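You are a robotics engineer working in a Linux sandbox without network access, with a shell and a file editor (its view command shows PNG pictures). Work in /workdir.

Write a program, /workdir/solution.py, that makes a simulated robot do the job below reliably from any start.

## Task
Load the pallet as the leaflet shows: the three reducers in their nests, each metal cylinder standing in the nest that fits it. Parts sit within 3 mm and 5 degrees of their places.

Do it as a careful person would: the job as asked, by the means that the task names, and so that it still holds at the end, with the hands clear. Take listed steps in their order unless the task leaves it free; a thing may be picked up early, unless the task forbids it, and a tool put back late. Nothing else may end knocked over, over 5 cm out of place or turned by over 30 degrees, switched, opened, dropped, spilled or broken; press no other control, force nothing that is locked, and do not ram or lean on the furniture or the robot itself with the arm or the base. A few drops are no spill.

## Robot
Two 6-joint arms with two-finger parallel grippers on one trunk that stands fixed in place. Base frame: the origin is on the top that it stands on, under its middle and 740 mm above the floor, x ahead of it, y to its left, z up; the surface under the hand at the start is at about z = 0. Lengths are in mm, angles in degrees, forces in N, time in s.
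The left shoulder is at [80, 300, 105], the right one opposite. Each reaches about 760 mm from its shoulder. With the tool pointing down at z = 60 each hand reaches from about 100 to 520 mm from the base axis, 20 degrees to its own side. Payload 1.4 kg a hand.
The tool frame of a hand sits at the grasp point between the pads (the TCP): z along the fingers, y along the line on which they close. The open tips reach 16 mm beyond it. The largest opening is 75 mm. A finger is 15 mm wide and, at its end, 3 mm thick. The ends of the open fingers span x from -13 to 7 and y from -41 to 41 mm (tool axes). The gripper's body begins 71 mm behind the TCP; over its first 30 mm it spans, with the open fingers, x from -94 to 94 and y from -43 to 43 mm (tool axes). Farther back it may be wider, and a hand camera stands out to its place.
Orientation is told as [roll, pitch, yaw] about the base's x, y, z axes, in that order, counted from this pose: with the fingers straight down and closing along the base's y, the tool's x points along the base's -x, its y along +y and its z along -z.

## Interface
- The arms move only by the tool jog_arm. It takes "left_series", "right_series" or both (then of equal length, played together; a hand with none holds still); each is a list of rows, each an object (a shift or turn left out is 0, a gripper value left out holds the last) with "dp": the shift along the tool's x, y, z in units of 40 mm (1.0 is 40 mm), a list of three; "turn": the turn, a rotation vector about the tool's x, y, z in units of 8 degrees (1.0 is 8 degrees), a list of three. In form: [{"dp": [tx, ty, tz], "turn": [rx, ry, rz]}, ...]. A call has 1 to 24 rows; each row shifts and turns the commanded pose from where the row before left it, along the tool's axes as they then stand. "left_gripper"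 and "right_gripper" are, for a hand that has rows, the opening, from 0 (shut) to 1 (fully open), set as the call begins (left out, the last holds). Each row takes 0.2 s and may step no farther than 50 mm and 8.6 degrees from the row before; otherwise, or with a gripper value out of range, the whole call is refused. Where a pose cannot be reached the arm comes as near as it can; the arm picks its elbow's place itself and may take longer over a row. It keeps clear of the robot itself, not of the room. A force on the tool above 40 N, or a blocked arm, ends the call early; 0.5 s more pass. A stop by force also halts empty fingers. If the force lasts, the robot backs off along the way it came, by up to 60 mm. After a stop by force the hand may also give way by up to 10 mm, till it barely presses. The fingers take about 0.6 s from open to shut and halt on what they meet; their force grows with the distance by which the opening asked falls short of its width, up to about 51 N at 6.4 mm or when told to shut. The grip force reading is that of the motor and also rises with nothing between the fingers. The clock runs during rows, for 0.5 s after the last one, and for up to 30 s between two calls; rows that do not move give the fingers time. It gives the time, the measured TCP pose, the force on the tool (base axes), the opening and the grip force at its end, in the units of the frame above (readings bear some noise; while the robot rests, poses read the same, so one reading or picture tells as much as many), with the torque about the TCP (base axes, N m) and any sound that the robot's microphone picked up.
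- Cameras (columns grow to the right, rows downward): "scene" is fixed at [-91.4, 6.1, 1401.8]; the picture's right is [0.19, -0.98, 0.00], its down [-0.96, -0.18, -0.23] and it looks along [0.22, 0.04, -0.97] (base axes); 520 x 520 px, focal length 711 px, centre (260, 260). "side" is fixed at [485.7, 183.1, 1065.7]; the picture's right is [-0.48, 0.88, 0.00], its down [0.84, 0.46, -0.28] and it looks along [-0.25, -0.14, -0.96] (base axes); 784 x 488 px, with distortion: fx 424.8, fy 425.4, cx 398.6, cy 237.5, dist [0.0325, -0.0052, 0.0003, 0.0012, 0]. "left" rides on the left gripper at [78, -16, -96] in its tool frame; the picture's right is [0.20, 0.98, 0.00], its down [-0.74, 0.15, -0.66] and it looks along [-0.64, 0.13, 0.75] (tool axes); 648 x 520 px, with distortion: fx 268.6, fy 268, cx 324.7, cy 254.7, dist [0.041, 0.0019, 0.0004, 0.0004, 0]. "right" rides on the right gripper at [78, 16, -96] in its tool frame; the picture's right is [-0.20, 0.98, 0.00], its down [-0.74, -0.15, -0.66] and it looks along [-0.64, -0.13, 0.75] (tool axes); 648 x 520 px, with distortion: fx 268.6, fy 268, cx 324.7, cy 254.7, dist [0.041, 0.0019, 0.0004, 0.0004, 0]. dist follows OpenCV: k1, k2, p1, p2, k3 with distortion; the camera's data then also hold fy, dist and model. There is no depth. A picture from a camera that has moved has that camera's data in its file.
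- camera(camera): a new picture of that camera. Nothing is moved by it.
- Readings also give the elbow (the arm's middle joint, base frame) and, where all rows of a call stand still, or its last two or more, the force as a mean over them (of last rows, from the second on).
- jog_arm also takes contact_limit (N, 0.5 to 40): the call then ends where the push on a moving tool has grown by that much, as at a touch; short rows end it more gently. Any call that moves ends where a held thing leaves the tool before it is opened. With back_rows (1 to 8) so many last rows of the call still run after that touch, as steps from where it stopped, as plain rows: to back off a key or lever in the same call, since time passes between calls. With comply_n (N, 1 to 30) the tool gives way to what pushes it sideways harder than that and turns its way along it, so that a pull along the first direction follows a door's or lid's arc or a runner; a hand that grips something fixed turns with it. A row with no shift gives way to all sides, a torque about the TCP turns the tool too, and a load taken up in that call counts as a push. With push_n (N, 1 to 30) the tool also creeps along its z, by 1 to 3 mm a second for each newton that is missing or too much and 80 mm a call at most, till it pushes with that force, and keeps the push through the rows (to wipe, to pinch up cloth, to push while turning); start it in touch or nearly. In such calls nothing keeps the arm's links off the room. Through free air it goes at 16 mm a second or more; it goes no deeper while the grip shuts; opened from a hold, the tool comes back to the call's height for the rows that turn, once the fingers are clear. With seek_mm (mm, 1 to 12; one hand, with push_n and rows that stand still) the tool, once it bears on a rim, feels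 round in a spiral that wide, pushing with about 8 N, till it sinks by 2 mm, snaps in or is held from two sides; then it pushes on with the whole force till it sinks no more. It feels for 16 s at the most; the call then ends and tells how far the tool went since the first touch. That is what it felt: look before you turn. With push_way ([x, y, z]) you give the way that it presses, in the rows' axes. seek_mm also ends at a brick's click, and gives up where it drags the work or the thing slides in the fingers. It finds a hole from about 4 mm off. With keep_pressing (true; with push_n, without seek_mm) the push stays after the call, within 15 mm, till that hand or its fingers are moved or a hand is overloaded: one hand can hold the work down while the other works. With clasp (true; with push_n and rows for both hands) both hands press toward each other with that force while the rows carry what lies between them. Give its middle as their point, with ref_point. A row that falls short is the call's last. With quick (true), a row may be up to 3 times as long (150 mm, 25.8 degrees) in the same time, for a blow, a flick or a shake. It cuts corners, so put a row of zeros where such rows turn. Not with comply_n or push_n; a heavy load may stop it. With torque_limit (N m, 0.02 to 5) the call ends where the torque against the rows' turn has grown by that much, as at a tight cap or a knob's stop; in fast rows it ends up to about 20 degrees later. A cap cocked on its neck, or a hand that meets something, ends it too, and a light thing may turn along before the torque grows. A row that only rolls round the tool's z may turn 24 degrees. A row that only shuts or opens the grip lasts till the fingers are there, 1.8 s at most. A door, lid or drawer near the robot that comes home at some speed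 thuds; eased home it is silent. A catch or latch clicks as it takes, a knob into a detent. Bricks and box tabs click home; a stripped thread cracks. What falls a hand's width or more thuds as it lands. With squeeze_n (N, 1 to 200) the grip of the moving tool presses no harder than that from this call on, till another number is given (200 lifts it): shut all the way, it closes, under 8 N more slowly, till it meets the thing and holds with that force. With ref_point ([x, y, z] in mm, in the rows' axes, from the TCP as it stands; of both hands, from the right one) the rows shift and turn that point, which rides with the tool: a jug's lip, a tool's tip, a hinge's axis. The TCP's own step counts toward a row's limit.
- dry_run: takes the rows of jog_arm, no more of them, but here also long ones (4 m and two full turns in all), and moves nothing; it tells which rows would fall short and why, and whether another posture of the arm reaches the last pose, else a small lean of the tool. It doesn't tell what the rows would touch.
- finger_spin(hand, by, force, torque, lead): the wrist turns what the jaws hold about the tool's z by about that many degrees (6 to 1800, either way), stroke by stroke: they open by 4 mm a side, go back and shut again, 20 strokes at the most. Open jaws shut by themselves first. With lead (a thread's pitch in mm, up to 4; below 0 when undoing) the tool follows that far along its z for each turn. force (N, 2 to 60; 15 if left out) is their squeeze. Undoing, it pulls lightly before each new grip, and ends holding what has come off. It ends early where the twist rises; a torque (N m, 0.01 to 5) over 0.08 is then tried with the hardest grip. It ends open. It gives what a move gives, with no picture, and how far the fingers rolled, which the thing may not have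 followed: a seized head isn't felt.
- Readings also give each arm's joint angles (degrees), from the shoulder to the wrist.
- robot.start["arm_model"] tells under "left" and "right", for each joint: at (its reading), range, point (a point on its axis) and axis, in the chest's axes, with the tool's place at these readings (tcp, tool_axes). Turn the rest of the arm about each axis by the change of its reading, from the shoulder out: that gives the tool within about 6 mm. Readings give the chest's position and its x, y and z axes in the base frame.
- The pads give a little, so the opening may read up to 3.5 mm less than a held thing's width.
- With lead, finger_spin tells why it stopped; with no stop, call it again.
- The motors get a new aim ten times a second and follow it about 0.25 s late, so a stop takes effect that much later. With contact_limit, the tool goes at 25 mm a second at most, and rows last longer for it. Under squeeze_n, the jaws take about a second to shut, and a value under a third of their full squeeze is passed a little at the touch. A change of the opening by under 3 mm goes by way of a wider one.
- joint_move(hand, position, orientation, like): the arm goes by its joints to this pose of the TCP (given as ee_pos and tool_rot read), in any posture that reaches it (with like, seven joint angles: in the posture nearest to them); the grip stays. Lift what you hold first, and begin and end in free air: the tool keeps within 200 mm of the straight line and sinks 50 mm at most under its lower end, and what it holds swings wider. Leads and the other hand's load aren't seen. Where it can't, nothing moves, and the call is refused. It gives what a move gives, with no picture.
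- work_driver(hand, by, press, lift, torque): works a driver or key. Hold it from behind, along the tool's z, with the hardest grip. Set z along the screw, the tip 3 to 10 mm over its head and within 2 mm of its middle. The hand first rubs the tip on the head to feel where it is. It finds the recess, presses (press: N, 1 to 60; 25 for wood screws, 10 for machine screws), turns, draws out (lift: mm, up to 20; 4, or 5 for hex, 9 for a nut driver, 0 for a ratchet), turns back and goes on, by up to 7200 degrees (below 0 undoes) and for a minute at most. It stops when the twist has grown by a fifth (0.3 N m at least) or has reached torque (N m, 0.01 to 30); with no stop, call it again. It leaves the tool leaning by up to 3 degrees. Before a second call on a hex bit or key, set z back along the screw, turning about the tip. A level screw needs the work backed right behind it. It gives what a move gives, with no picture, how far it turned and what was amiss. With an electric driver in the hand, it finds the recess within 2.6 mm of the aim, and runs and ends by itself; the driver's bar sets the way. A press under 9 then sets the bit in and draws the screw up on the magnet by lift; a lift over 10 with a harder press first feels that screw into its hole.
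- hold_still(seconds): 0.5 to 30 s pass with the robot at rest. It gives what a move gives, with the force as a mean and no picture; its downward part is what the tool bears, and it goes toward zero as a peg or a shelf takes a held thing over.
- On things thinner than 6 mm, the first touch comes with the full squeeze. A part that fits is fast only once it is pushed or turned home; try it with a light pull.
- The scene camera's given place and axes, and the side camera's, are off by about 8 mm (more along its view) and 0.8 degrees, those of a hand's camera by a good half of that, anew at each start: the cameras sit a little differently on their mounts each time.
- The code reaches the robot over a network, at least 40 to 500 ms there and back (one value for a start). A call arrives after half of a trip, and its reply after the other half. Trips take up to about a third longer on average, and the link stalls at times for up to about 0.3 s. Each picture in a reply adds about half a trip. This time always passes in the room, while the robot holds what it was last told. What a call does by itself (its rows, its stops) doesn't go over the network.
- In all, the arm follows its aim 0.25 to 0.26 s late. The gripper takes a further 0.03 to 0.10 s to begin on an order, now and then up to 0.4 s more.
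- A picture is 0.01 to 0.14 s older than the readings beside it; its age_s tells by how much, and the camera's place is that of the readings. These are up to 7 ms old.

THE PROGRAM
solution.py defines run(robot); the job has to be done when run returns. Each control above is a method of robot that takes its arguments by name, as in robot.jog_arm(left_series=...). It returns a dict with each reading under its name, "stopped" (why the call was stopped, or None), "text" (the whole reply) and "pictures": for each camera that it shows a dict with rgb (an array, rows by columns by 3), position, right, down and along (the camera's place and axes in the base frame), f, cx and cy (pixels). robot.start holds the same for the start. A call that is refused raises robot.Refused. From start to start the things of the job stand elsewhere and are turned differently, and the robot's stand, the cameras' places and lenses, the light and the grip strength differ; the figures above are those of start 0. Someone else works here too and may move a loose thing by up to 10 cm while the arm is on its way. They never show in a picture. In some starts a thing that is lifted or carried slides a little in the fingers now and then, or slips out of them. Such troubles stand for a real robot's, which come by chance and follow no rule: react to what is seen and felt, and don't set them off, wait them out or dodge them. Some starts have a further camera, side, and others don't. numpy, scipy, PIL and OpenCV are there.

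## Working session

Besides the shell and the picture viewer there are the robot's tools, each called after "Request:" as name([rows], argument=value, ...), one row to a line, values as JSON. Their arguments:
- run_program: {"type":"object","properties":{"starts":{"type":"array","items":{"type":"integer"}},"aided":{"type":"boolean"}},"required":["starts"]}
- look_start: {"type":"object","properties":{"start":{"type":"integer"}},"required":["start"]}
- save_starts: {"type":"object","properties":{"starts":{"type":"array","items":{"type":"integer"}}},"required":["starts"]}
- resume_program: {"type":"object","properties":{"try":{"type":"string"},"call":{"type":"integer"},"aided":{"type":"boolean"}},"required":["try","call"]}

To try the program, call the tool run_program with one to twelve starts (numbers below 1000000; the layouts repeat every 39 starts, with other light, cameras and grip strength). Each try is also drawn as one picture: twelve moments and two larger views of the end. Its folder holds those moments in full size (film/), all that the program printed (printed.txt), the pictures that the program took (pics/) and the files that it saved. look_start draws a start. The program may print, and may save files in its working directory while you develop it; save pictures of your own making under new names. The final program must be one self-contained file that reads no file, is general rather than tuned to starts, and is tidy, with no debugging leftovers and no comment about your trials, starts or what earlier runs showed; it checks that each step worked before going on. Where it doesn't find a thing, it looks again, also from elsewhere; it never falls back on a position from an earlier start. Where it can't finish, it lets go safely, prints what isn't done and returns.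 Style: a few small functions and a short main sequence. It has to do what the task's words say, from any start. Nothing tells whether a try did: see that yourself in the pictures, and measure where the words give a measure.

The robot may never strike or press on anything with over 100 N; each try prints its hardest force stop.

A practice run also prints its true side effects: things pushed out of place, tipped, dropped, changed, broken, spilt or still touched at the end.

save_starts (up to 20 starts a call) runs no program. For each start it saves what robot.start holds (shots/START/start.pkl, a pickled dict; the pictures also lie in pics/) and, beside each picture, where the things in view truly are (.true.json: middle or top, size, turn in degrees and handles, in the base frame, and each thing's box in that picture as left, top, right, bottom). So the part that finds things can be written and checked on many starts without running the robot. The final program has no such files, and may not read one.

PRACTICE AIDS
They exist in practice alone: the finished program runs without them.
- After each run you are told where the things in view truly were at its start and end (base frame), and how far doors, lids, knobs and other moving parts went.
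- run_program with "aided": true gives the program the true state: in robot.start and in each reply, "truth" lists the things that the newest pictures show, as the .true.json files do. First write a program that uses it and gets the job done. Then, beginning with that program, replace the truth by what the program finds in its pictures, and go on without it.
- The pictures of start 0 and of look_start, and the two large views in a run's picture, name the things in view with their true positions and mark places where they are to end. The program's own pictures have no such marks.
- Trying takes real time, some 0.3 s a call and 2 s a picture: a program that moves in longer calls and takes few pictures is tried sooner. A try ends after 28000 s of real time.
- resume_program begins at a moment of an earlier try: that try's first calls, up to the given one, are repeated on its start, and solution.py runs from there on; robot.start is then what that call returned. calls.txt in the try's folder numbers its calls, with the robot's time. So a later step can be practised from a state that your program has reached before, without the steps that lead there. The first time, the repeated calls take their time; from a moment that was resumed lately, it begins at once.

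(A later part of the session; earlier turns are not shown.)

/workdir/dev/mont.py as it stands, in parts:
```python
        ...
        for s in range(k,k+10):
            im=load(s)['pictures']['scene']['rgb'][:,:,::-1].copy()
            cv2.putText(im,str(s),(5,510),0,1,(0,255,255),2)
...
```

View /workdir/view/scene0.png

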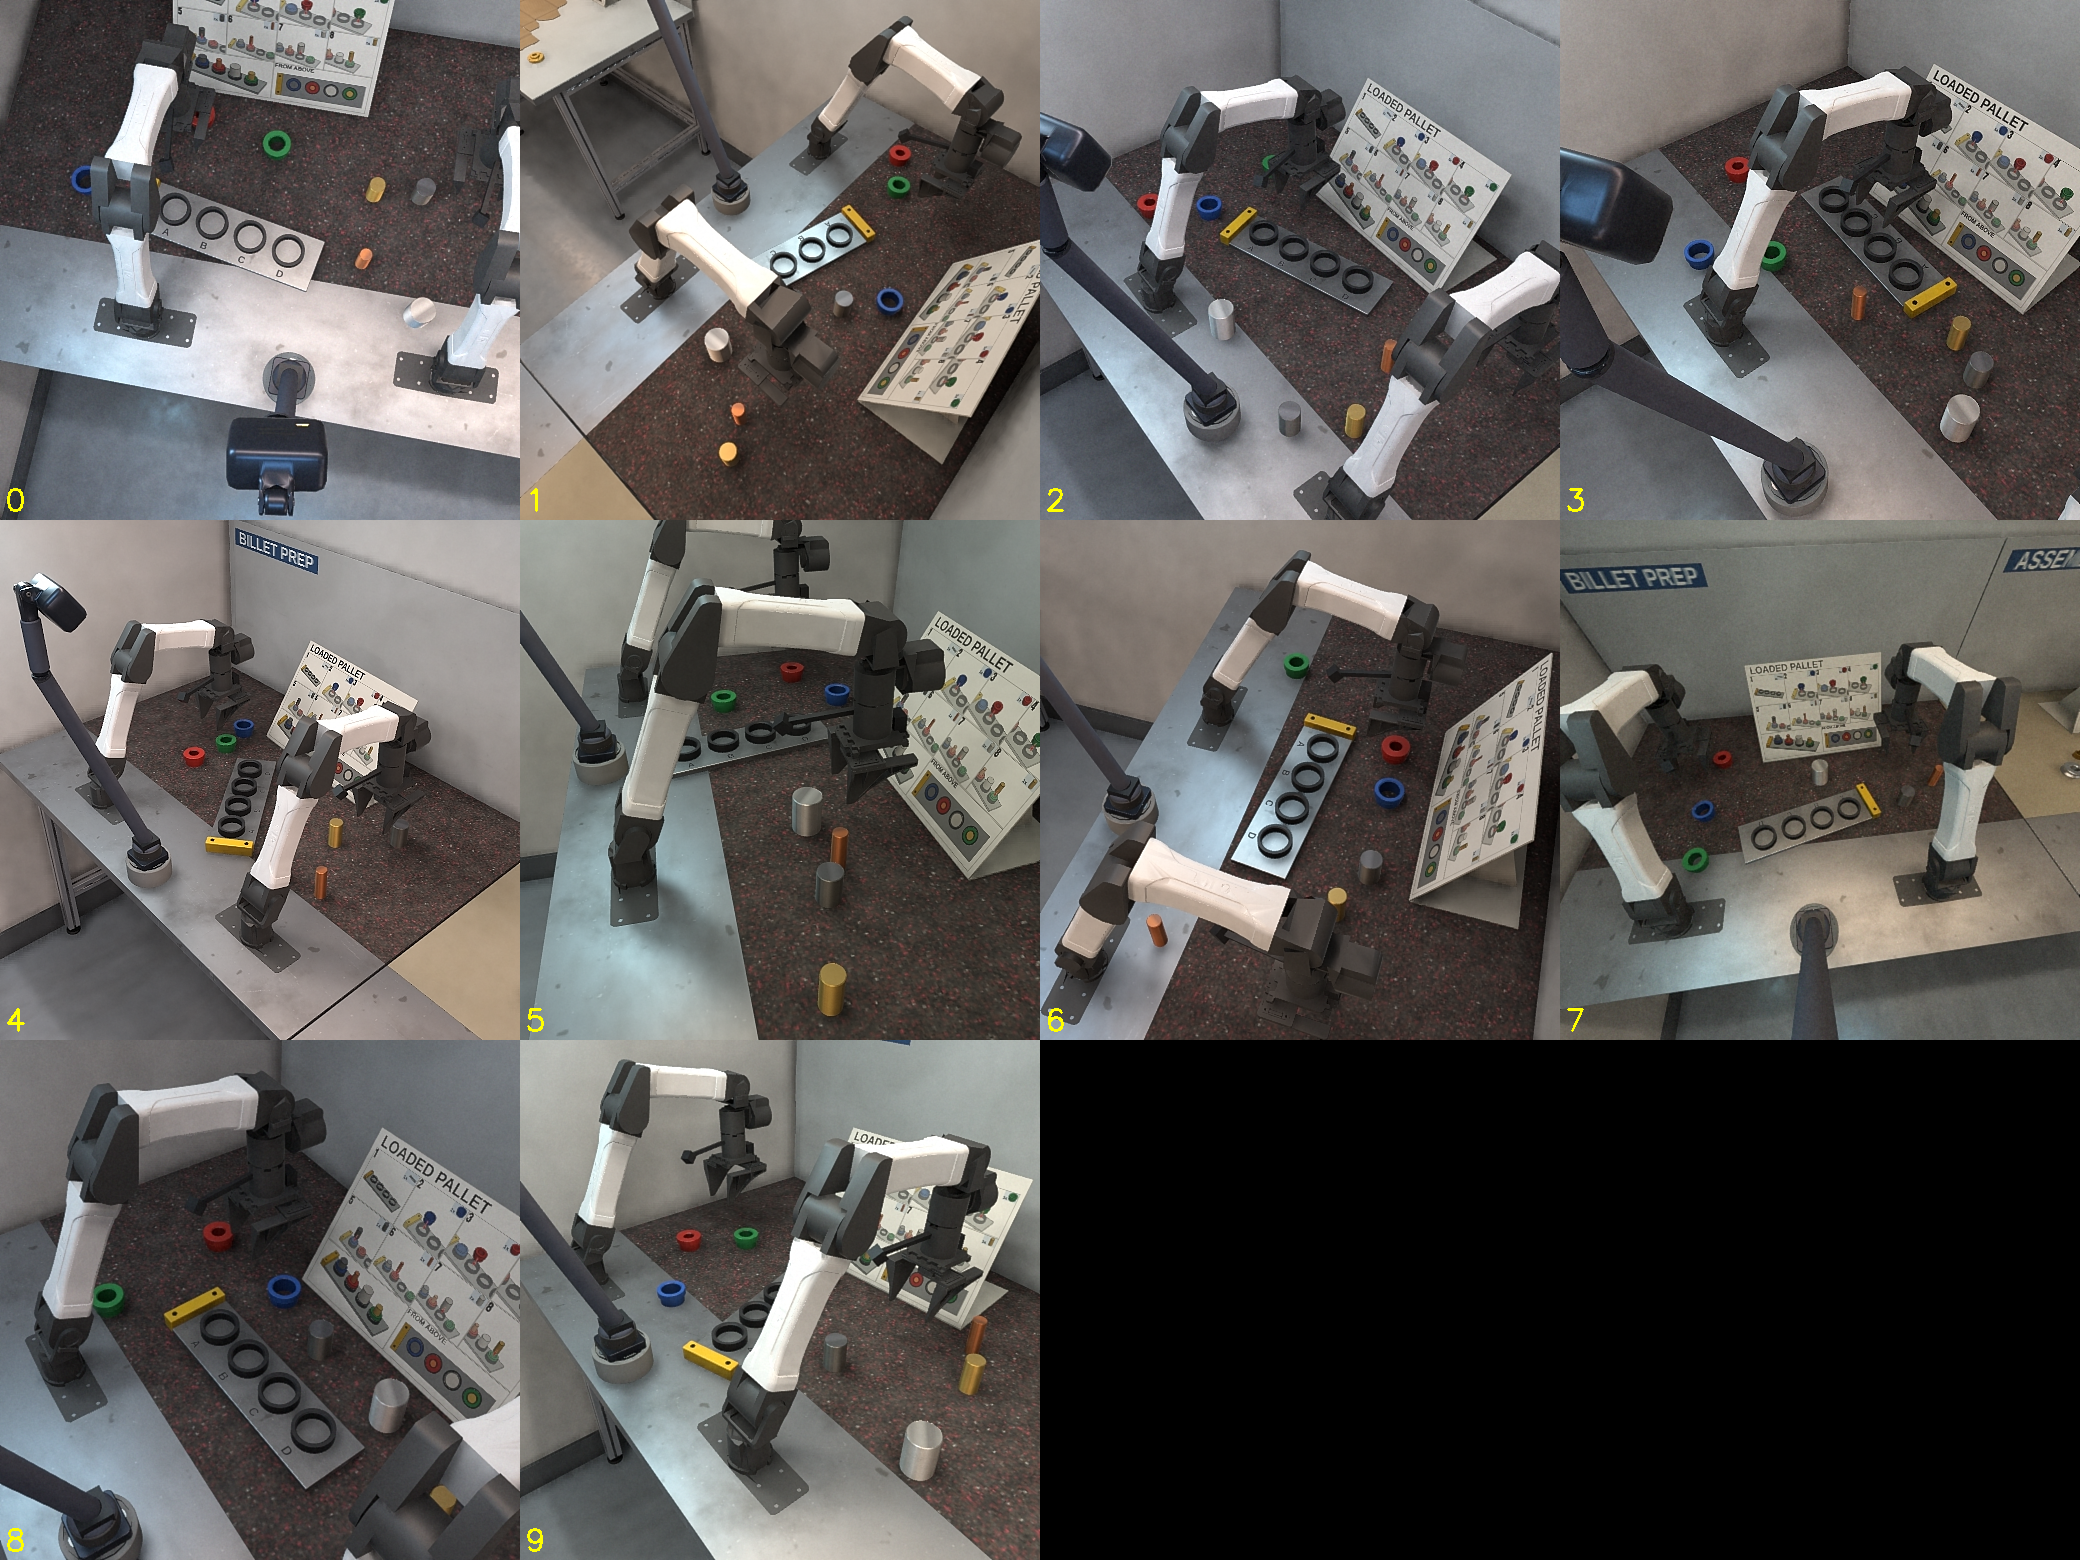

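View /workdir/view/scene10.png

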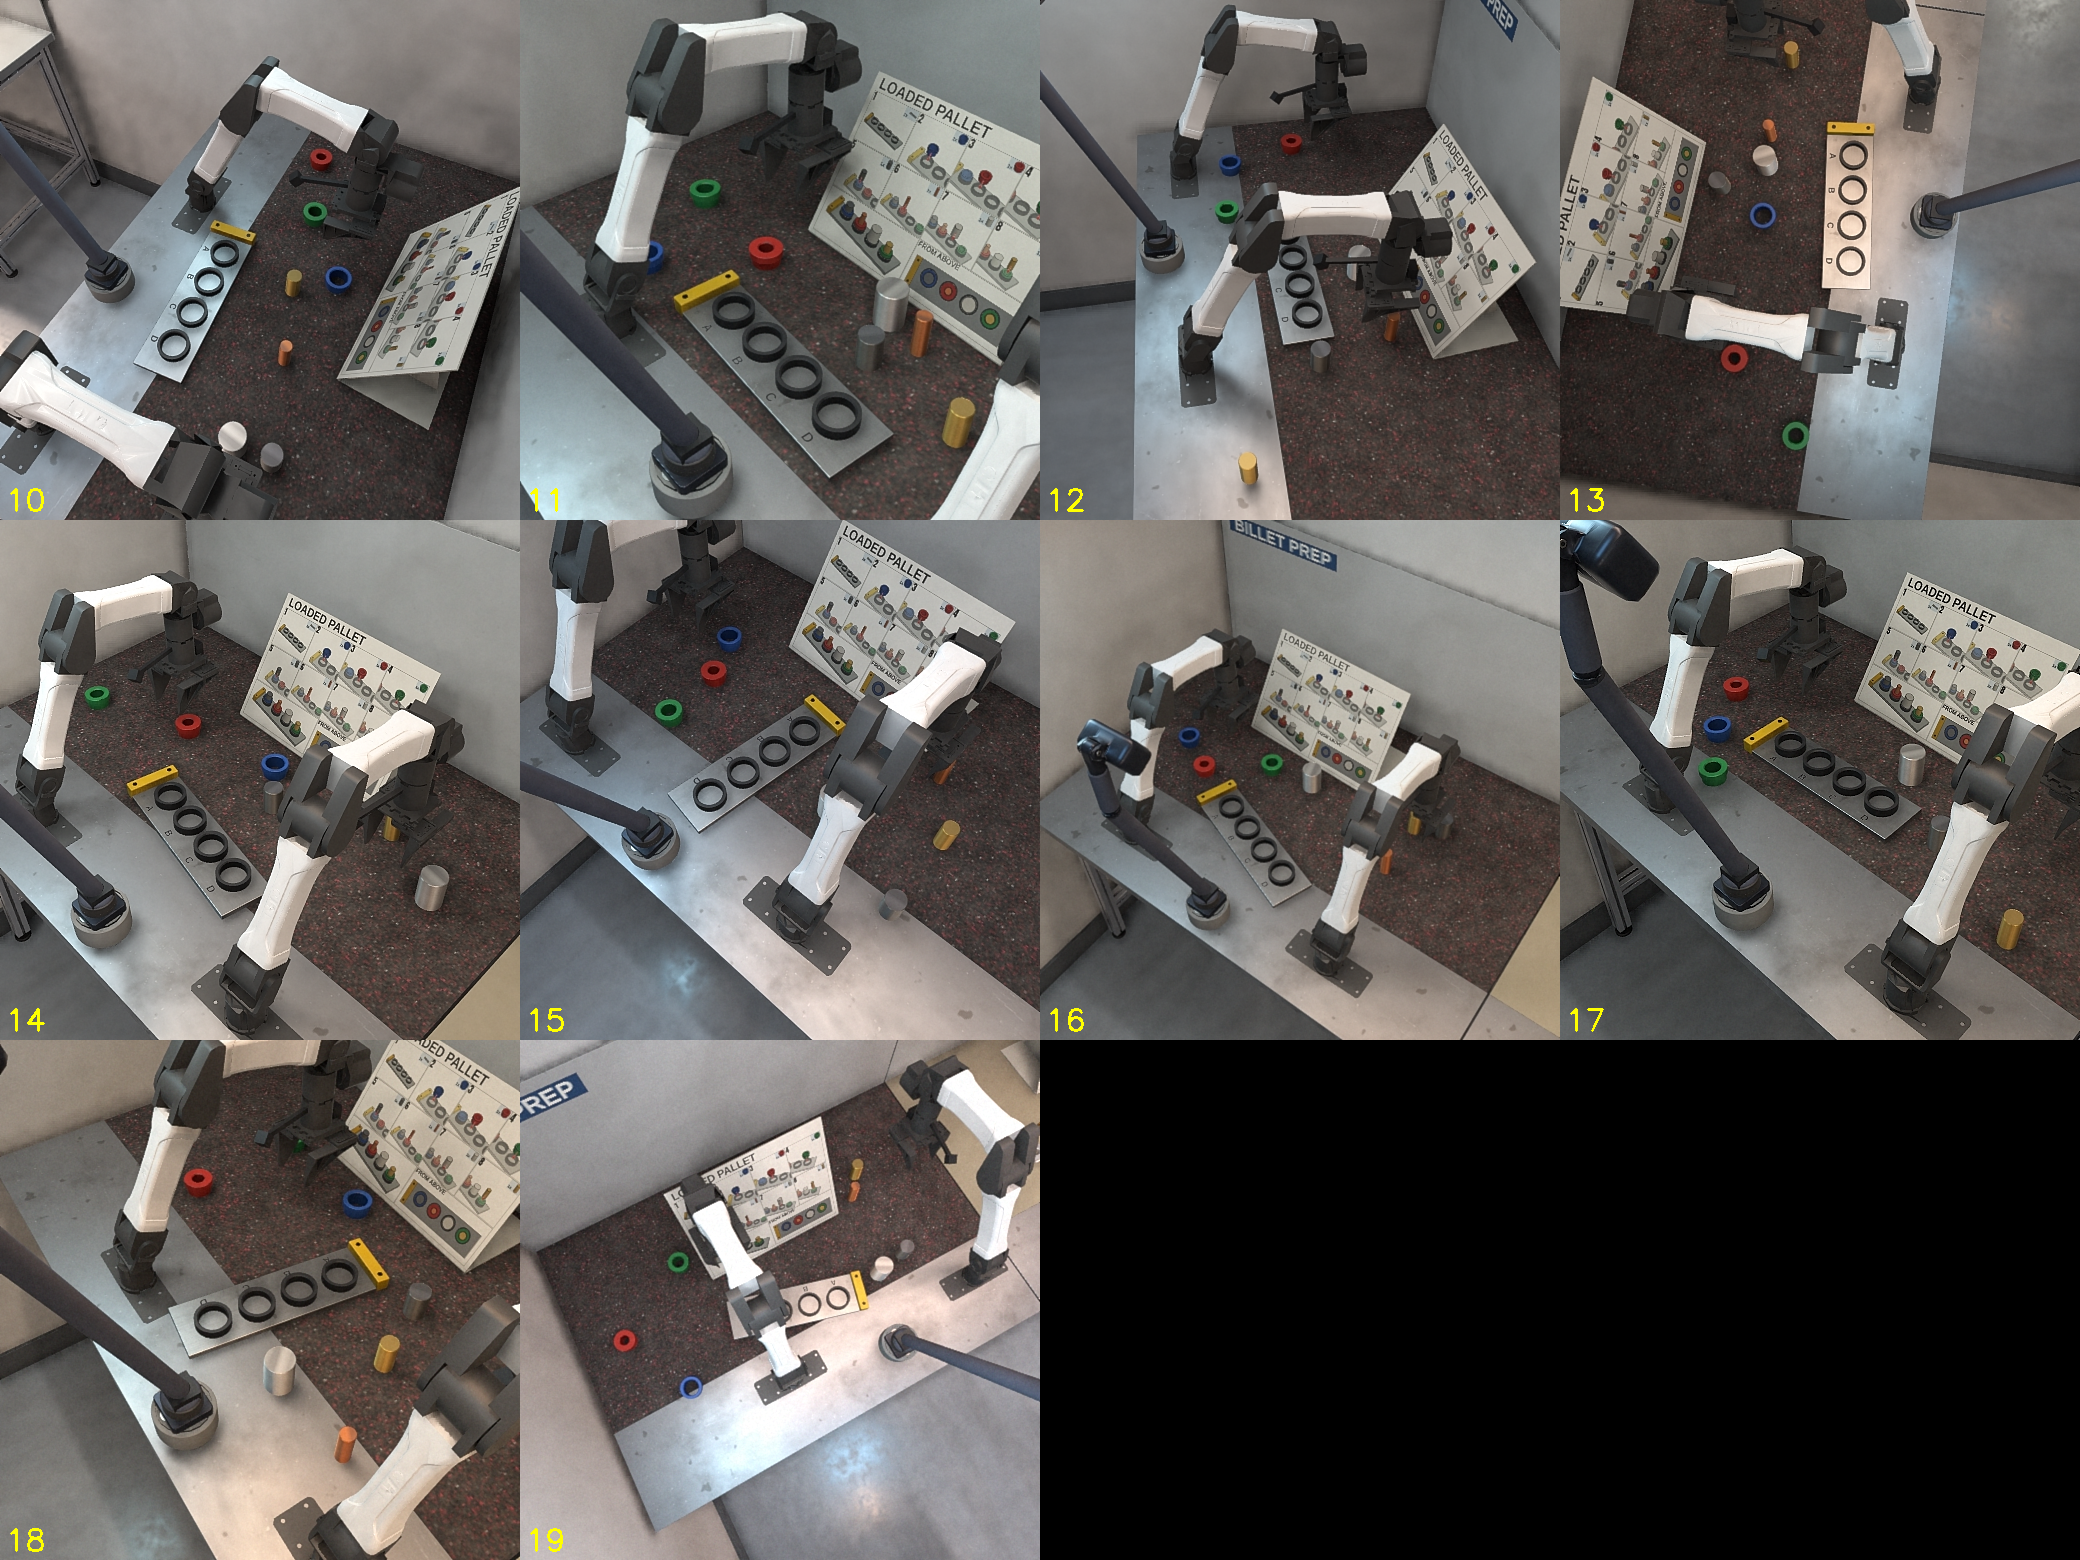

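```bash
cd /workdir; cat > dev/cam.py <<'E'
import pickle, numpy as np, cv2, json
def load(s): return pickle.load(open(f'/workdir/shots/{s}/start.pkl','rb'))
def truth(s):
    d=load(s); T={}
    for c in d['pictures']:
        for t in json.load(open(f'/workdir/shots/{s}/pics/000_{c}.true.json'))['things']: T[t['name'].split()[0]]=t
    return T
def proj(p,X):
    X=np.asarray(X,float)
    R=np.array([p['right'],p['down'],p['along']])
    c=(X-np.array(p['position']))@R.T
    x=c[...,0]/c[...,2]; y=c[...,1]/c[...,2]
    if 'dist' in p:
        k1,k2,p1,p2,k3=p['dist']; r2=x*x+y*y; g=1+k1*r2+k2*r2*r2+k3*r2**3
        x,y=x*g+2*p1*x*y+p2*(r2+2*x*x), y*g+p1*(r2+2*y*y)+2*p2*x*y
    return np.stack([p['f']*x+p['cx'],p.get('fy',p['f'])*y+p['cy']],-1)
E
cat > dev/leaf.py <<'E'
from cam import *
ims=[]
for s in range(39):
    d=load(s);t=truth(s)['leaflet']
    a=np.radians(t['yaw']); u=np.array([np.cos(a),np.sin(a),0]); n=np.array([-u[1],u[0],0])
    c=np.array(t['centre']); c[2]=0
    foot=c-n*96; top=c+n*45+[0,0,265]
    U,V=np.meshgrid(np.linspace(-220,220,330),np.linspace(1.05,-.05,240))
    X=foot+U[...,None]*u+V[...,None]*(top-foot)
    p=d['pictures']['scene']; m=proj(p,X).astype(np.float32)
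    im=cv2.remap(p['rgb'],m[...,0],m[...,1],cv2.INTER_CUBIC)[:,:,::-1].copy()
    cv2.putText(im,str(s),(280,30),0,.8,(0,0,255),2); ims.append(im)
ims+= [ims[0]*0]*3
cv2.imwrite('/workdir/view/leaf.png',np.vstack([np.hstack(ims[i:i+6]) for i in range(0,42,6)]))
E
cd dev; python3 leaf.py
```

```text
(no output)
```

View /workdir/view/leaf.png

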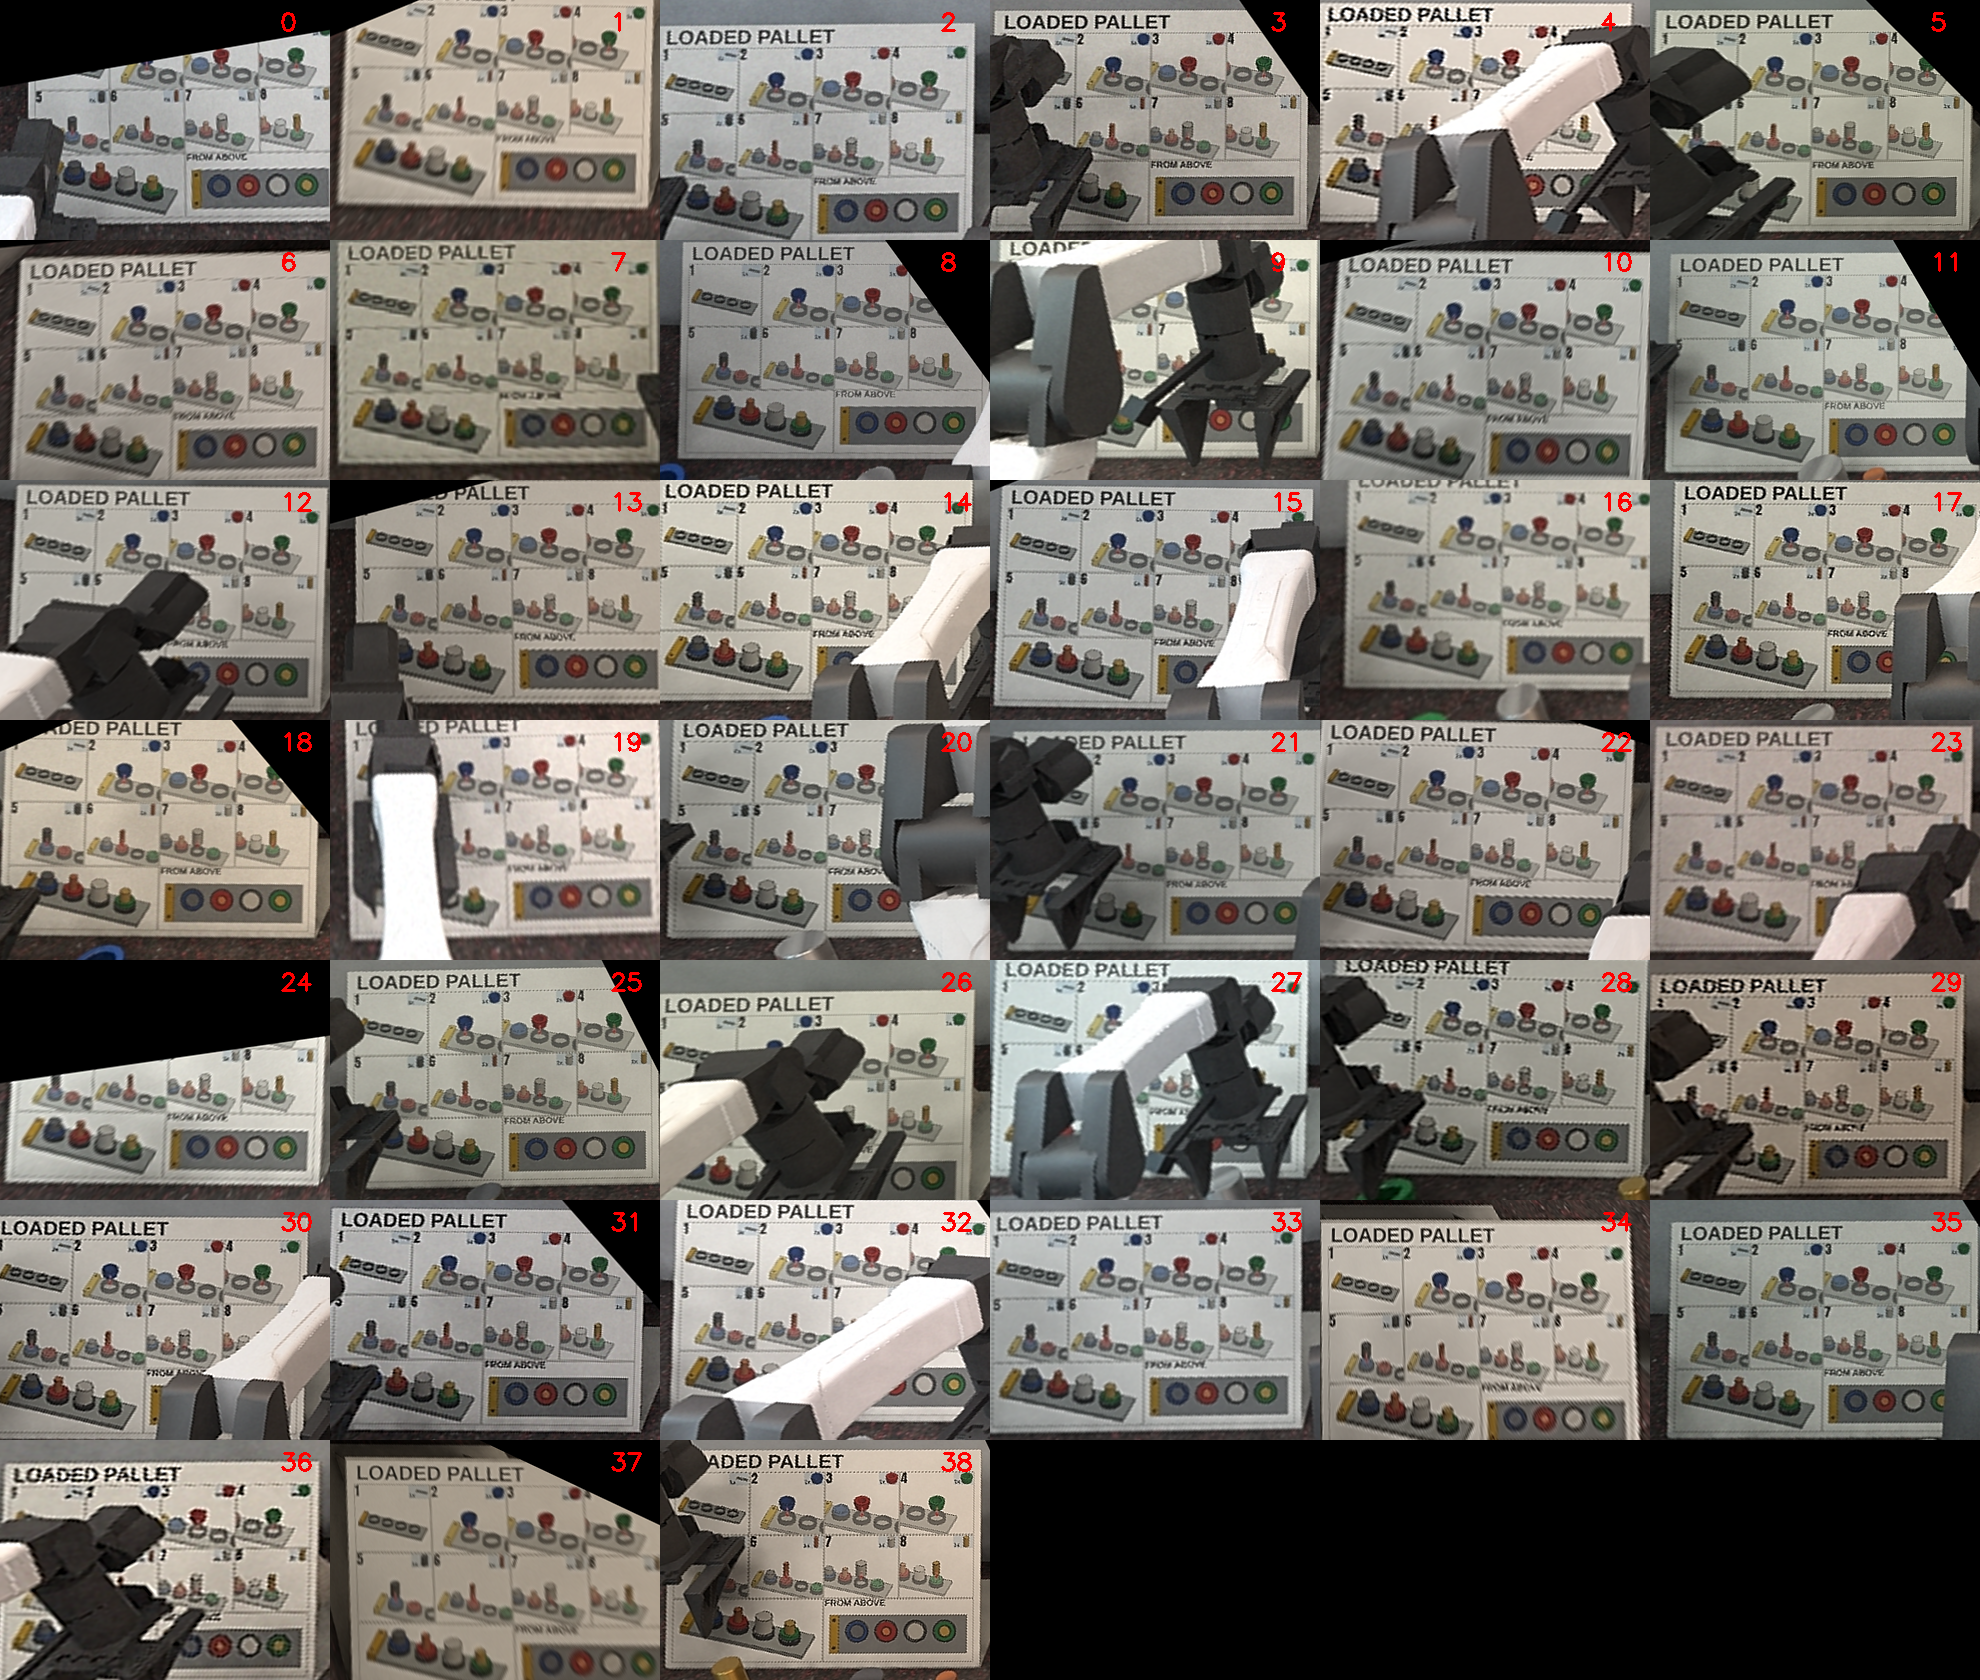

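```bash
cd /workdir
cat > dev/kin.py <<'E'
import numpy as np
from scipy.spatial.transform import Rotation as Rot
from cam import load
for s in (0,1,7):
  m=load(s)['arm_model']
  for side in ('left','right'):
    a=m[side]; idx=[0,1,3,4,5,6]
    P=np.array(a['point'])[idx]; A=np.array(a['axis'])[idx]; at=np.array(a['at'])[idx]
    ref=np.array([0,0,90,90,90,0.])
    T=np.eye(4); out=[]
    for p,ax,d in zip(P,A,ref-at):
        out.append((T[:3,:3]@p+T[:3,3],T[:3,:3]@ax))
        R=Rot.from_rotvec(ax/np.linalg.norm(ax)*np.radians(d)).as_matrix()
        M=np.eye(4);M[:3,:3]=R;M[:3,3]=p-R@p; T=T@M
    print(s,side,[ (np.round(p,1).tolist(),np.round(x,2).tolist()) for p,x in out], np.round(T[:3,:3]@a['tcp']+T[:3,3],1), np.round(T[:3,:3]@np.array(a['tool_axes']).T,3).tolist())
E
cd dev; python3 kin.py
```

```text
0 left [([60.0, 300.0, -40.9], [0.0, 0.0, -1.0]), ([80.0, 300.0, 0.0], [-0.0, 1.0, 0.0]), ([80.0, 299.9, 264.0], [-0.0, 1.0, 0.0]), ([325.0, 300.0, 324.1], [-0.0, 1.0, 0.0]), ([364.4, 300.0, 250.1], [1.0, 0.0, -0.0]), ([324.9, 300.0, 214.8], [-0.0, 0.0, 1.0])] [280.9 300.   83.7] [[-1.0, -0.0, 0.0], [-0.0, 1.0, -0.0], [0.0, -0.0, -1.0]]
0 right [([60.0, -300.0, -40.9], [0.0, 0.0, 1.0]), ([80.0, -300.0, -0.0], [-0.0, 1.0, 0.0]), ([79.9, -300.0, 264.0], [-0.0, 1.0, 0.0]), ([324.9, -300.0, 324.0], [-0.0, 1.0, -0.0]), ([364.4, -300.0, 250.0], [-1.0, -0.0, 0.0]), ([325.0, -300.0, 214.7], [-0.0, -0.0, -1.0])] [ 281.  -300.    83.7] [[-1.0, -0.0, -0.0], [-0.0, 1.0, -0.0], [0.0, 0.0, -1.0]]
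1 left [([60.0, 300.0, -40.9], [0.0, 0.0, -1.0]), ([80.0, 299.9, 0.0], [0.0, 1.0, 0.0]), ([80.0, 300.0, 264.1], [0.0, 1.0, -0.0]), ([325.0, 300.0, 324.1], [0.0, 1.0, -0.0]), ([364.4, 300.0, 250.1], [1.0, -0.0, -0.0]), ([325.0, 300.0, 214.8], [-0.0, 0.0, 1.0])] [281.  300.   83.7] [[-1.0, -0.0, 0.0], [-0.0, 1.0, -0.0], [-0.0, -0.0, -1.0]]
1 right [([60.0, -300.0, -40.9], [0.0, 0.0, 1.0]), ([80.0, -300.0, 0.0], [0.0, 1.0, 0.0]), ([80.0, -299.9, 264.0], [0.0, 1.0, 0.0]), ([324.9, -300.0, 324.1], [0.0, 1.0, 0.0]), ([364.5, -300.0, 250.0], [-1.0, 0.0, -0.0]), ([325.0, -300.1, 214.8], [0.0, -0.0, -1.0])] [ 280.9 -300.1   83.7] [[-1.0, 0.0, 0.0], [0.0, 1.0, -0.0], [-0.0, -0.0, -1.0]]
7 left [([60.0, 300.0, -40.9], [0.0, 0.0, -1.0]), ([80.0, 299.9, 0.0], [0.0, 1.0, 0.0]), ([80.0, 300.0, 264.1], [0.0, 1.0, -0.0]), ([325.0, 300.0, 324.0], [0.0, 1.0, -0.0]), ([364.5, 300.0, 250.0], [1.0, -0.0, -0.0]), ([325.0, 299.9, 214.8], [0.0, 0.0, 1.0])] [281.  300.   83.7] [[-1.0, 0.0, -0.0], [0.0, 1.0, -0.0], [0.0, -0.0, -1.0]]
7 right [([60.0, -300.0, -40.9], [0.0, 0.0, 1.0]), ([80.0, -300.0, -0.0], [0.0, 1.0, 0.0]), ([80.0, -300.0, 264.1], [0.0, 1.0, -0.0]), ([325.0, -300.0, 324.0], [0.0, 1.0, -0.0]), ([364.5, -300.0, 250.0], [-1.0, 0.0, 0.0]), ([325.0, -300.0, 214.7], [-0.0, 0.0, -1.0])] [ 280.9 -300.    83.7] [[-1.0, 0.0, -0.0], [0.0, 1.0, 0.0], [0.0, 0.0, -1.0]]
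```

Request:
look_start(start=11)

```text
time: 0.0
left_ee_pos: [398.7, 293.0, 125.4]
left_tool_rot: [-1.1, 0.0, 0.3]
left_ft_force: [0.0, -0.8, 0.0]
left_wrist_torque: [-0.01, 0.01, 0.01]
left_grip_width: 75.1
left_grip_force: 0.1
left_joint angles: [0.5, 25.0, 0.0, 73.9, 81.1, 88.9, 0.9]
left_elbow: [190.9, 298.9, 344.0]
right_ee_pos: [399.5, -293.0, 123.1]
right_tool_rot: [1.1, 0.3, -0.4]
right_ft_force: [-0.6, 0.4, -0.4]
right_wrist_torque: [-0.01, -0.03, -0.01]
right_grip_width: 75.1
right_grip_force: 0.1
right_joint angles: [0.5, 25.4, 0.0, 73.9, 81.0, 88.9, 0.9]
right_elbow: [193.0, -299.2, 343.1]
chest position: [0.0, -0.1, 105.1]
chest axes: [[1.0, 0.0, 0.0], [0.0, 1.0, 0.0], [0.0, 0.0, 1.0]]
pictures: runs/003_start11/pics/000_scene.png, runs/003_start11/pics/000_right.png, runs/003_start11/pics/000_left.png, runs/003_start11/pics/000_side.png
```

View /workdir/runs/003_start11/pics/000_scene.png

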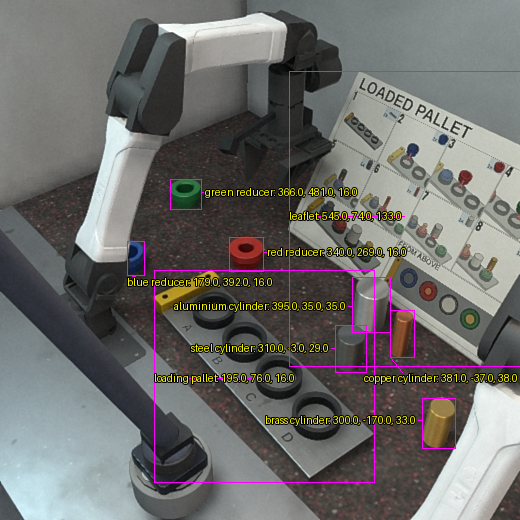

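```bash
cd /workdir; cat > dev/arm.py <<'E'
import numpy as np
from scipy.spatial.transform import Rotation as Rot
# planar IK, joints in left-arm convention
PTS=np.array([[60,0,64],[80,0,105],[80,0,369],[325,0,429],[364.4,0,355],[325,0,319.8]])
AX=np.array([[0,0,-1],[0,1,0],[0,1,0],[0,1,0],[1,0,0],[0,0,1.]])
REF=np.array([0,0,90,90,90,0.])
LO=np.array([-148,-88,2,-88,2,-118.]);HI=np.array([173,118,175,88,178,118.])
def rod(a,t):
    K=np.array([[0,-a[2],a[1]],[a[2],0,-a[0]],[-a[1],a[0],0]]);return np.eye(3)+np.sin(t)*K+(1-np.cos(t))*K@K
def fk(q):
    R=np.eye(3);t=np.zeros(3);ps=[];ax=[]
    for p,a,d in zip(PTS,AX,np.radians(q-REF)):
        ps.append(R@p+t);ax.append(R@a)
        Q=rod(a,d);t=t+R@(p-Q@p);R=R@Q
    return R@[281,0,188.7]+t,R@np.diag([-1,1,-1.]),np.array(ps),np.array(ax)
def ik(p,R,q=None):
    if q is None: q=np.array([-np.degrees(np.arctan2(p[1],p[0]-60)),25,75,70,90,0.])
    for i in range(60):
        t,Q,ps,ax=fk(q)
        e=np.r_[p-t,200*Rot.from_matrix(R@Q.T).as_rotvec()]
        if np.linalg.norm(e)<.3:break
        J=np.vstack([np.cross(ax,t-ps).T,200*ax.T])
        d=np.degrees(np.linalg.solve(J.T@J+100*np.eye(6),J.T@e))
        q=np.clip(q+d*min(1,25/abs(d).max()),LO,HI)
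    return q,np.linalg.norm(e)
def tool(yaw,tilt):
    return Rot.from_euler('zy',[0,-tilt],degrees=True).as_matrix() if 0 else Rot.from_euler('ZY',[yaw,-tilt],degrees=True).as_matrix()@np.diag([-1,1,-1.])
if __name__=='__main__':
  for yaw in (0,90):
    for tilt in (-15,0,10,20,30,45):
        s=''
        for z in (20,60,100,150,200,250,300):
            ok=[r for r in range(60,700,10) if ik(np.array([60+r,0,z]),tool(yaw,tilt))[1]<1]
            s+=f' z{z}:{ok[0]}-{ok[-1]}' if ok else f' z{z}:none'
        print(yaw,tilt,s)
E
cd dev; time python3 arm.py
```

```text
0 -15  z20:60-380 z60:60-350 z100:60-290 z150:none z200:none z250:none z300:none
0 0  z20:60-460 z60:60-440 z100:60-410 z150:100-340 z200:none z250:none z300:none
0 10  z20:60-510 z60:60-490 z100:60-470 z150:80-430 z200:160-350 z250:none z300:none
0 20  z20:60-550 z60:60-540 z100:60-520 z150:60-490 z200:110-440 z250:200-350 z300:none
0 30  z20:60-590 z60:60-580 z100:60-560 z150:60-540 z200:80-500 z250:130-450 z300:230-350
0 45  z20:130-660 z60:100-650 z100:70-630 z150:60-610 z200:60-580 z250:70-540 z300:110-490
90 -15  z20:60-500 z60:60-480 z100:70-450 z150:150-380 z200:none z250:none z300:none
90 0  z20:60-500 z60:60-480 z100:70-450 z150:140-380 z200:none z250:none z300:none
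90 10  z20:60-500 z60:60-480 z100:80-450 z150:150-380 z200:none z250:none z300:none
90 20  z20:60-500 z60:70-480 z100:100-440 z150:180-370 z200:none z250:none z300:none
90 30  z20:100-500 z60:100-470 z100:130-430 z150:220-340 z200:none z250:none z300:none
90 45  z20:230-480 z60:230-450 z100:230-390 z150:none z200:none z250:none z300:none
real	0m31.913s
user	0m32.082s
sys	0m0.028s
```

```bash
cd /workdir; cat > dev/exp_base.py <<'E'
import numpy as np, pickle, cv2, time
from scipy.spatial.transform import Rotation as Rot
DOWN=np.diag([-1.,1,-1])
def tool(yaw,tilt): return Rot.from_euler('ZY',[yaw,-tilt],degrees=True).as_matrix()@DOWN
LOG=[]
class Arm:
    def __init__(s,robot,side):
        s.robot=robot;s.side=side;s.read(robot.start);s.cp,s.cR=s.p.copy(),s.R.copy()
    def read(s,r):
        s.r=r;s.p=np.array(r[s.side+'_ee_pos']);s.R=Rot.from_euler('xyz',r[s.side+'_tool_rot'],degrees=True).as_matrix()@DOWN
        s.q=np.array(r[s.side+'_joint angles'])
    def rows(s,p,R,step=30,dstep=6):
        w=Rot.from_matrix(s.cR.T@R).as_rotvec()
        n=int(max(1,np.ceil(np.linalg.norm(p-s.cp)/step),np.ceil(np.degrees(np.linalg.norm(w))/dstep)))
        out=[]
        for i in range(n):
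            Q=s.cR@Rot.from_rotvec(w*i/n).as_matrix()
            out.append({'dp':(Q.T@(p-s.cp)/n/40).tolist(),'turn':(np.degrees(w)/n/8).tolist()})
        return out
    def go(s,p,R,grip=None,step=30,**kw):
        p=np.array(p,float)
        rows=s.rows(p,R,step)
        for i in range(0,len(rows),24):
            a={s.side+'_series':rows[i:i+24],**kw}
            if grip is not None:a[s.side+'_gripper']=grip
            r=s.robot.jog_arm(**a)
        s.cp,s.cR=p,R;s.read(r)
        print(s.side,'t',r['time'],'cmd',np.round(p,1),'err',np.round(s.p-p,1),np.round(np.degrees(Rot.from_matrix(s.R@R.T).as_rotvec()),1),'q',s.q,'F',r[s.side+'_ft_force'],r[s.side+'_grip_width'],r['stopped'],list(r.get('pictures',{})))
        return r
    def pic(s,cam=None):
        r=s.robot.camera(camera=cam or s.side)
        LOG.append(dict(side=s.side,q=s.q,p=s.p,R=s.R,cam=cam or s.side,pic=r['pictures'][cam or s.side],truth=r.get('truth'),w=s.r[s.side+'_grip_width']))
        return r
E
cat dev/exp_base.py - > solution.py <<'E'
def run(robot):
    L=Arm(robot,'left');Rr=Arm(robot,'right')
    r=L.go([350,290,200],tool(0,15))
    print(r.keys());print(r['text'])
    r=L.pic();print(r.keys());print(r['text'])
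    for p,y,t in [([250,200,170],-30,5),([260,200,120],-30,10),([270,200,70],-30,10),([270,200,70],20,10),([270,200,70],-80,10),([230,90,70],-50,15),([230,90,150],-50,15),([400,130,130],-25,15),([440,120,70],-25,15),([400,130,130],-25,15),([300,400,130],30,10),([310,470,70],30,10),([300,400,150],30,10)]:
        L.go(p,tool(y,t));L.pic()
    for p,y,t in [([350,-290,200],0,15),([350,-200,150],20,10),([385,-125,120],30,10),([240,-150,140],40,10),([170,-230,130],35,10),([250,-350,200],-20,10)]:
        Rr.go(p,tool(y,t));Rr.pic()
    for i in range(8):
        Rr.go(Rr.cp+[1,0,0],Rr.cR)
    for i in range(8):
        Rr.go(Rr.cp+[0,0,-1],Rr.cR)
    for i in range(8):
        Rr.go(Rr.cp+[0,1,0],Rr.cR)
    Rr.pic('scene')
    pickle.dump(LOG,open('log.pkl','wb'))
E
```

```text
(no output)
```

Request:
run_program(starts=[0], aided=true)

```text
start 0: the program ran to its end; ended at 70 s after 65 calls; force stops 0; side effects: none; picture: runs/004_start0/film.png
truly, at the start (base frame, mm): loading pallet middle [266.0, 174.0, 16.0], turned -101.0 degrees; blue reducer middle [324.0, 479.0, 16.0], turned -7.0 degrees; red reducer middle [508.0, 275.0, 16.0], turned -134.0 degrees; green reducer middle [468.0, 107.0, 16.0], turned -137.0 degrees; steel cylinder middle [418.0, -203.0, 29.0], turned -104.0 degrees; copper cylinder middle [256.0, -105.0, 38.0], turned -29.0 degrees; aluminium cylinder middle [170.0, -227.0, 35.0], turned -46.0 degrees; brass cylinder middle [404.0, -107.0, 33.0], turned -137.0 degrees; leaflet middle [668.0, 140.0, 133.0], turned -90.0 degrees
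truly, at the end (base frame, mm): loading pallet middle [266.0, 174.0, 16.0], turned -101.0 degrees; blue reducer middle [324.0, 479.0, 16.0], turned -7.0 degrees; red reducer middle [508.0, 275.0, 16.0], turned -134.0 degrees; green reducer middle [468.0, 107.0, 16.0], turned -137.0 degrees; steel cylinder middle [418.0, -203.0, 29.0], turned -104.0 degrees; copper cylinder middle [256.0, -105.0, 38.0], turned -29.0 degrees; aluminium cylinder middle [170.0, -227.0, 35.0], turned -46.0 degrees; brass cylinder middle [404.0, -107.0, 33.0], turned -137.0 degrees; leaflet middle [668.0, 140.0, 133.0], turned -90.0 degrees
  90.    4.7] F [-1.1, 0.5, -2.9] 75.1 None []
right t 54.6 cmd [ 258. -350.  199.] err [-1.4  3.2 -1.8] [ 0.7 -0.6  0.9] q [-14.4 -12.6   0.   98.2  84.1  90.    4.8] F [-0.9, -0.2, -0.9] 75.1 None []
right t 55.5 cmd [ 258. -350.  198.] err [-1.4  3.1 -0.8] [ 0.7 -0.6  0.9] q [-14.5 -12.6   0.   98.2  84.1  90.    4.8] F [-0.8, 0.7, -1.3] 75.1 None []
right t 56.5 cmd [ 258. -350.  197.] err [-1.4  3.1  0.1] [ 0.6 -0.6  0.8] q [-14.5 -12.6   0.   98.2  84.   90.    4.8] F [-0.4, 0.4, 0.1] 75.1 None []
right t 57.4 cmd [ 258. -350.  196.] err [-1.4  3.1  1.1] [ 0.6 -0.6  0.8] q [-14.5 -12.6   0.   98.2  84.   90.    4.8] F [-0.2, 0.5, -0.2] 75.1 None []
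right t 58.4 cmd [ 258. -350.  195.] err [-1.4  3.   2.1] [ 0.6 -0.6  0.7] q [-14.5 -12.6   0.   98.2  84.   90.    4.8] F [-1.1, 0.9, 1.9] 75.1 None []
right t 59.4 cmd [ 258. -350.  194.] err [-1.5  2.4  3.1] [ 0.6 -0.6  0.7] q [-14.6 -12.6   0.   98.2  84.   90.    4.8] F [-0.5, 0.5, -0.2] 75.1 None []
right t 60.3 cmd [ 258. -350.  193.] err [-1.6  2.3  4. ] [ 0.6 -0.5  0.6] q [-14.6 -12.6   0.   98.2  84.   90.    4.8] F [-0.1, 0.2, 1.1] 75.1 None []
right t 61.3 cmd [ 258. -350.  192.] err [-1.6  2.3  4.9] [ 0.6 -0.5  0.6] q [-14.6 -12.6   0.   98.3  84.   90.    4.8] F [0.7, 0.5, 0.2] 75.1 None []
right t 62.3 cmd [ 258. -349.  192.] err [-1.5  1.7  4.8] [ 0.6 -0.5  0.7] q [-14.5 -12.6   0.   98.3  84.   90.    4.8] F [0.6, -0.7, 1.3] 75.1 None []
right t 63.3 cmd [ 258. -348.  192.] err [-1.4  1.5  4.4] [ 0.8 -0.5  0.7] q [-14.3 -12.6   0.   98.4  84.   90.    5. ] F [-0.6, -1.3, 0.9] 75.1 None []
right t 64.2 cmd [ 258. -347.  192.] err [-1.4  1.8  4.2] [ 0.8 -0.5  0.5] q [-14.1 -12.6   0.   98.4  84.   90.    5.5] F [0.8, -0.7, 0.9] 75.1 None []
right t 65.2 cmd [ 258. -346.  192.] err [-1.4  0.8  4.1] [ 0.8 -0.5  0.5] q [-14.1 -12.6   0.   98.4  84.   90.1   5.5] F [0.6, -0.8, -0.4] 75.1 None []
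right t 66.2 cmd [ 258. -345.  192.] err [-1.3  1.   3.8] [ 0.9 -0.4  0.5] q [-13.9 -12.6   0.   98.5  84.   90.1   5.8] F [0.7, 0.3, 1.4] 75.1 None []
right t 67.2 cmd [ 258. -344.  192.] err [-0.9  1.   4. ] [ 0.9 -0.4  0.5] q [-13.5 -12.6   0.   98.5  84.   90.1   6.1] F [0.5, -0.8, 1.6] 75.1 None []
right t 68.1 cmd [ 258. -343.  192.] err [-1.1  1.1  3.5] [ 0.9 -0.3  0.5] q [-13.3 -12.7   0.   98.6  84.   90.1   6.3] F [0.9, -0.6, 2.0] 75.1 None []
right t 69.1 cmd [ 258. -342.  192.] err [-1.4  1.2  2.6] [ 1.  -0.2  0.6] q [-13.  -12.7   0.   98.8  84.   90.1   6.5] F [0.9, -0.5, 1.3] 75.1 None []
```

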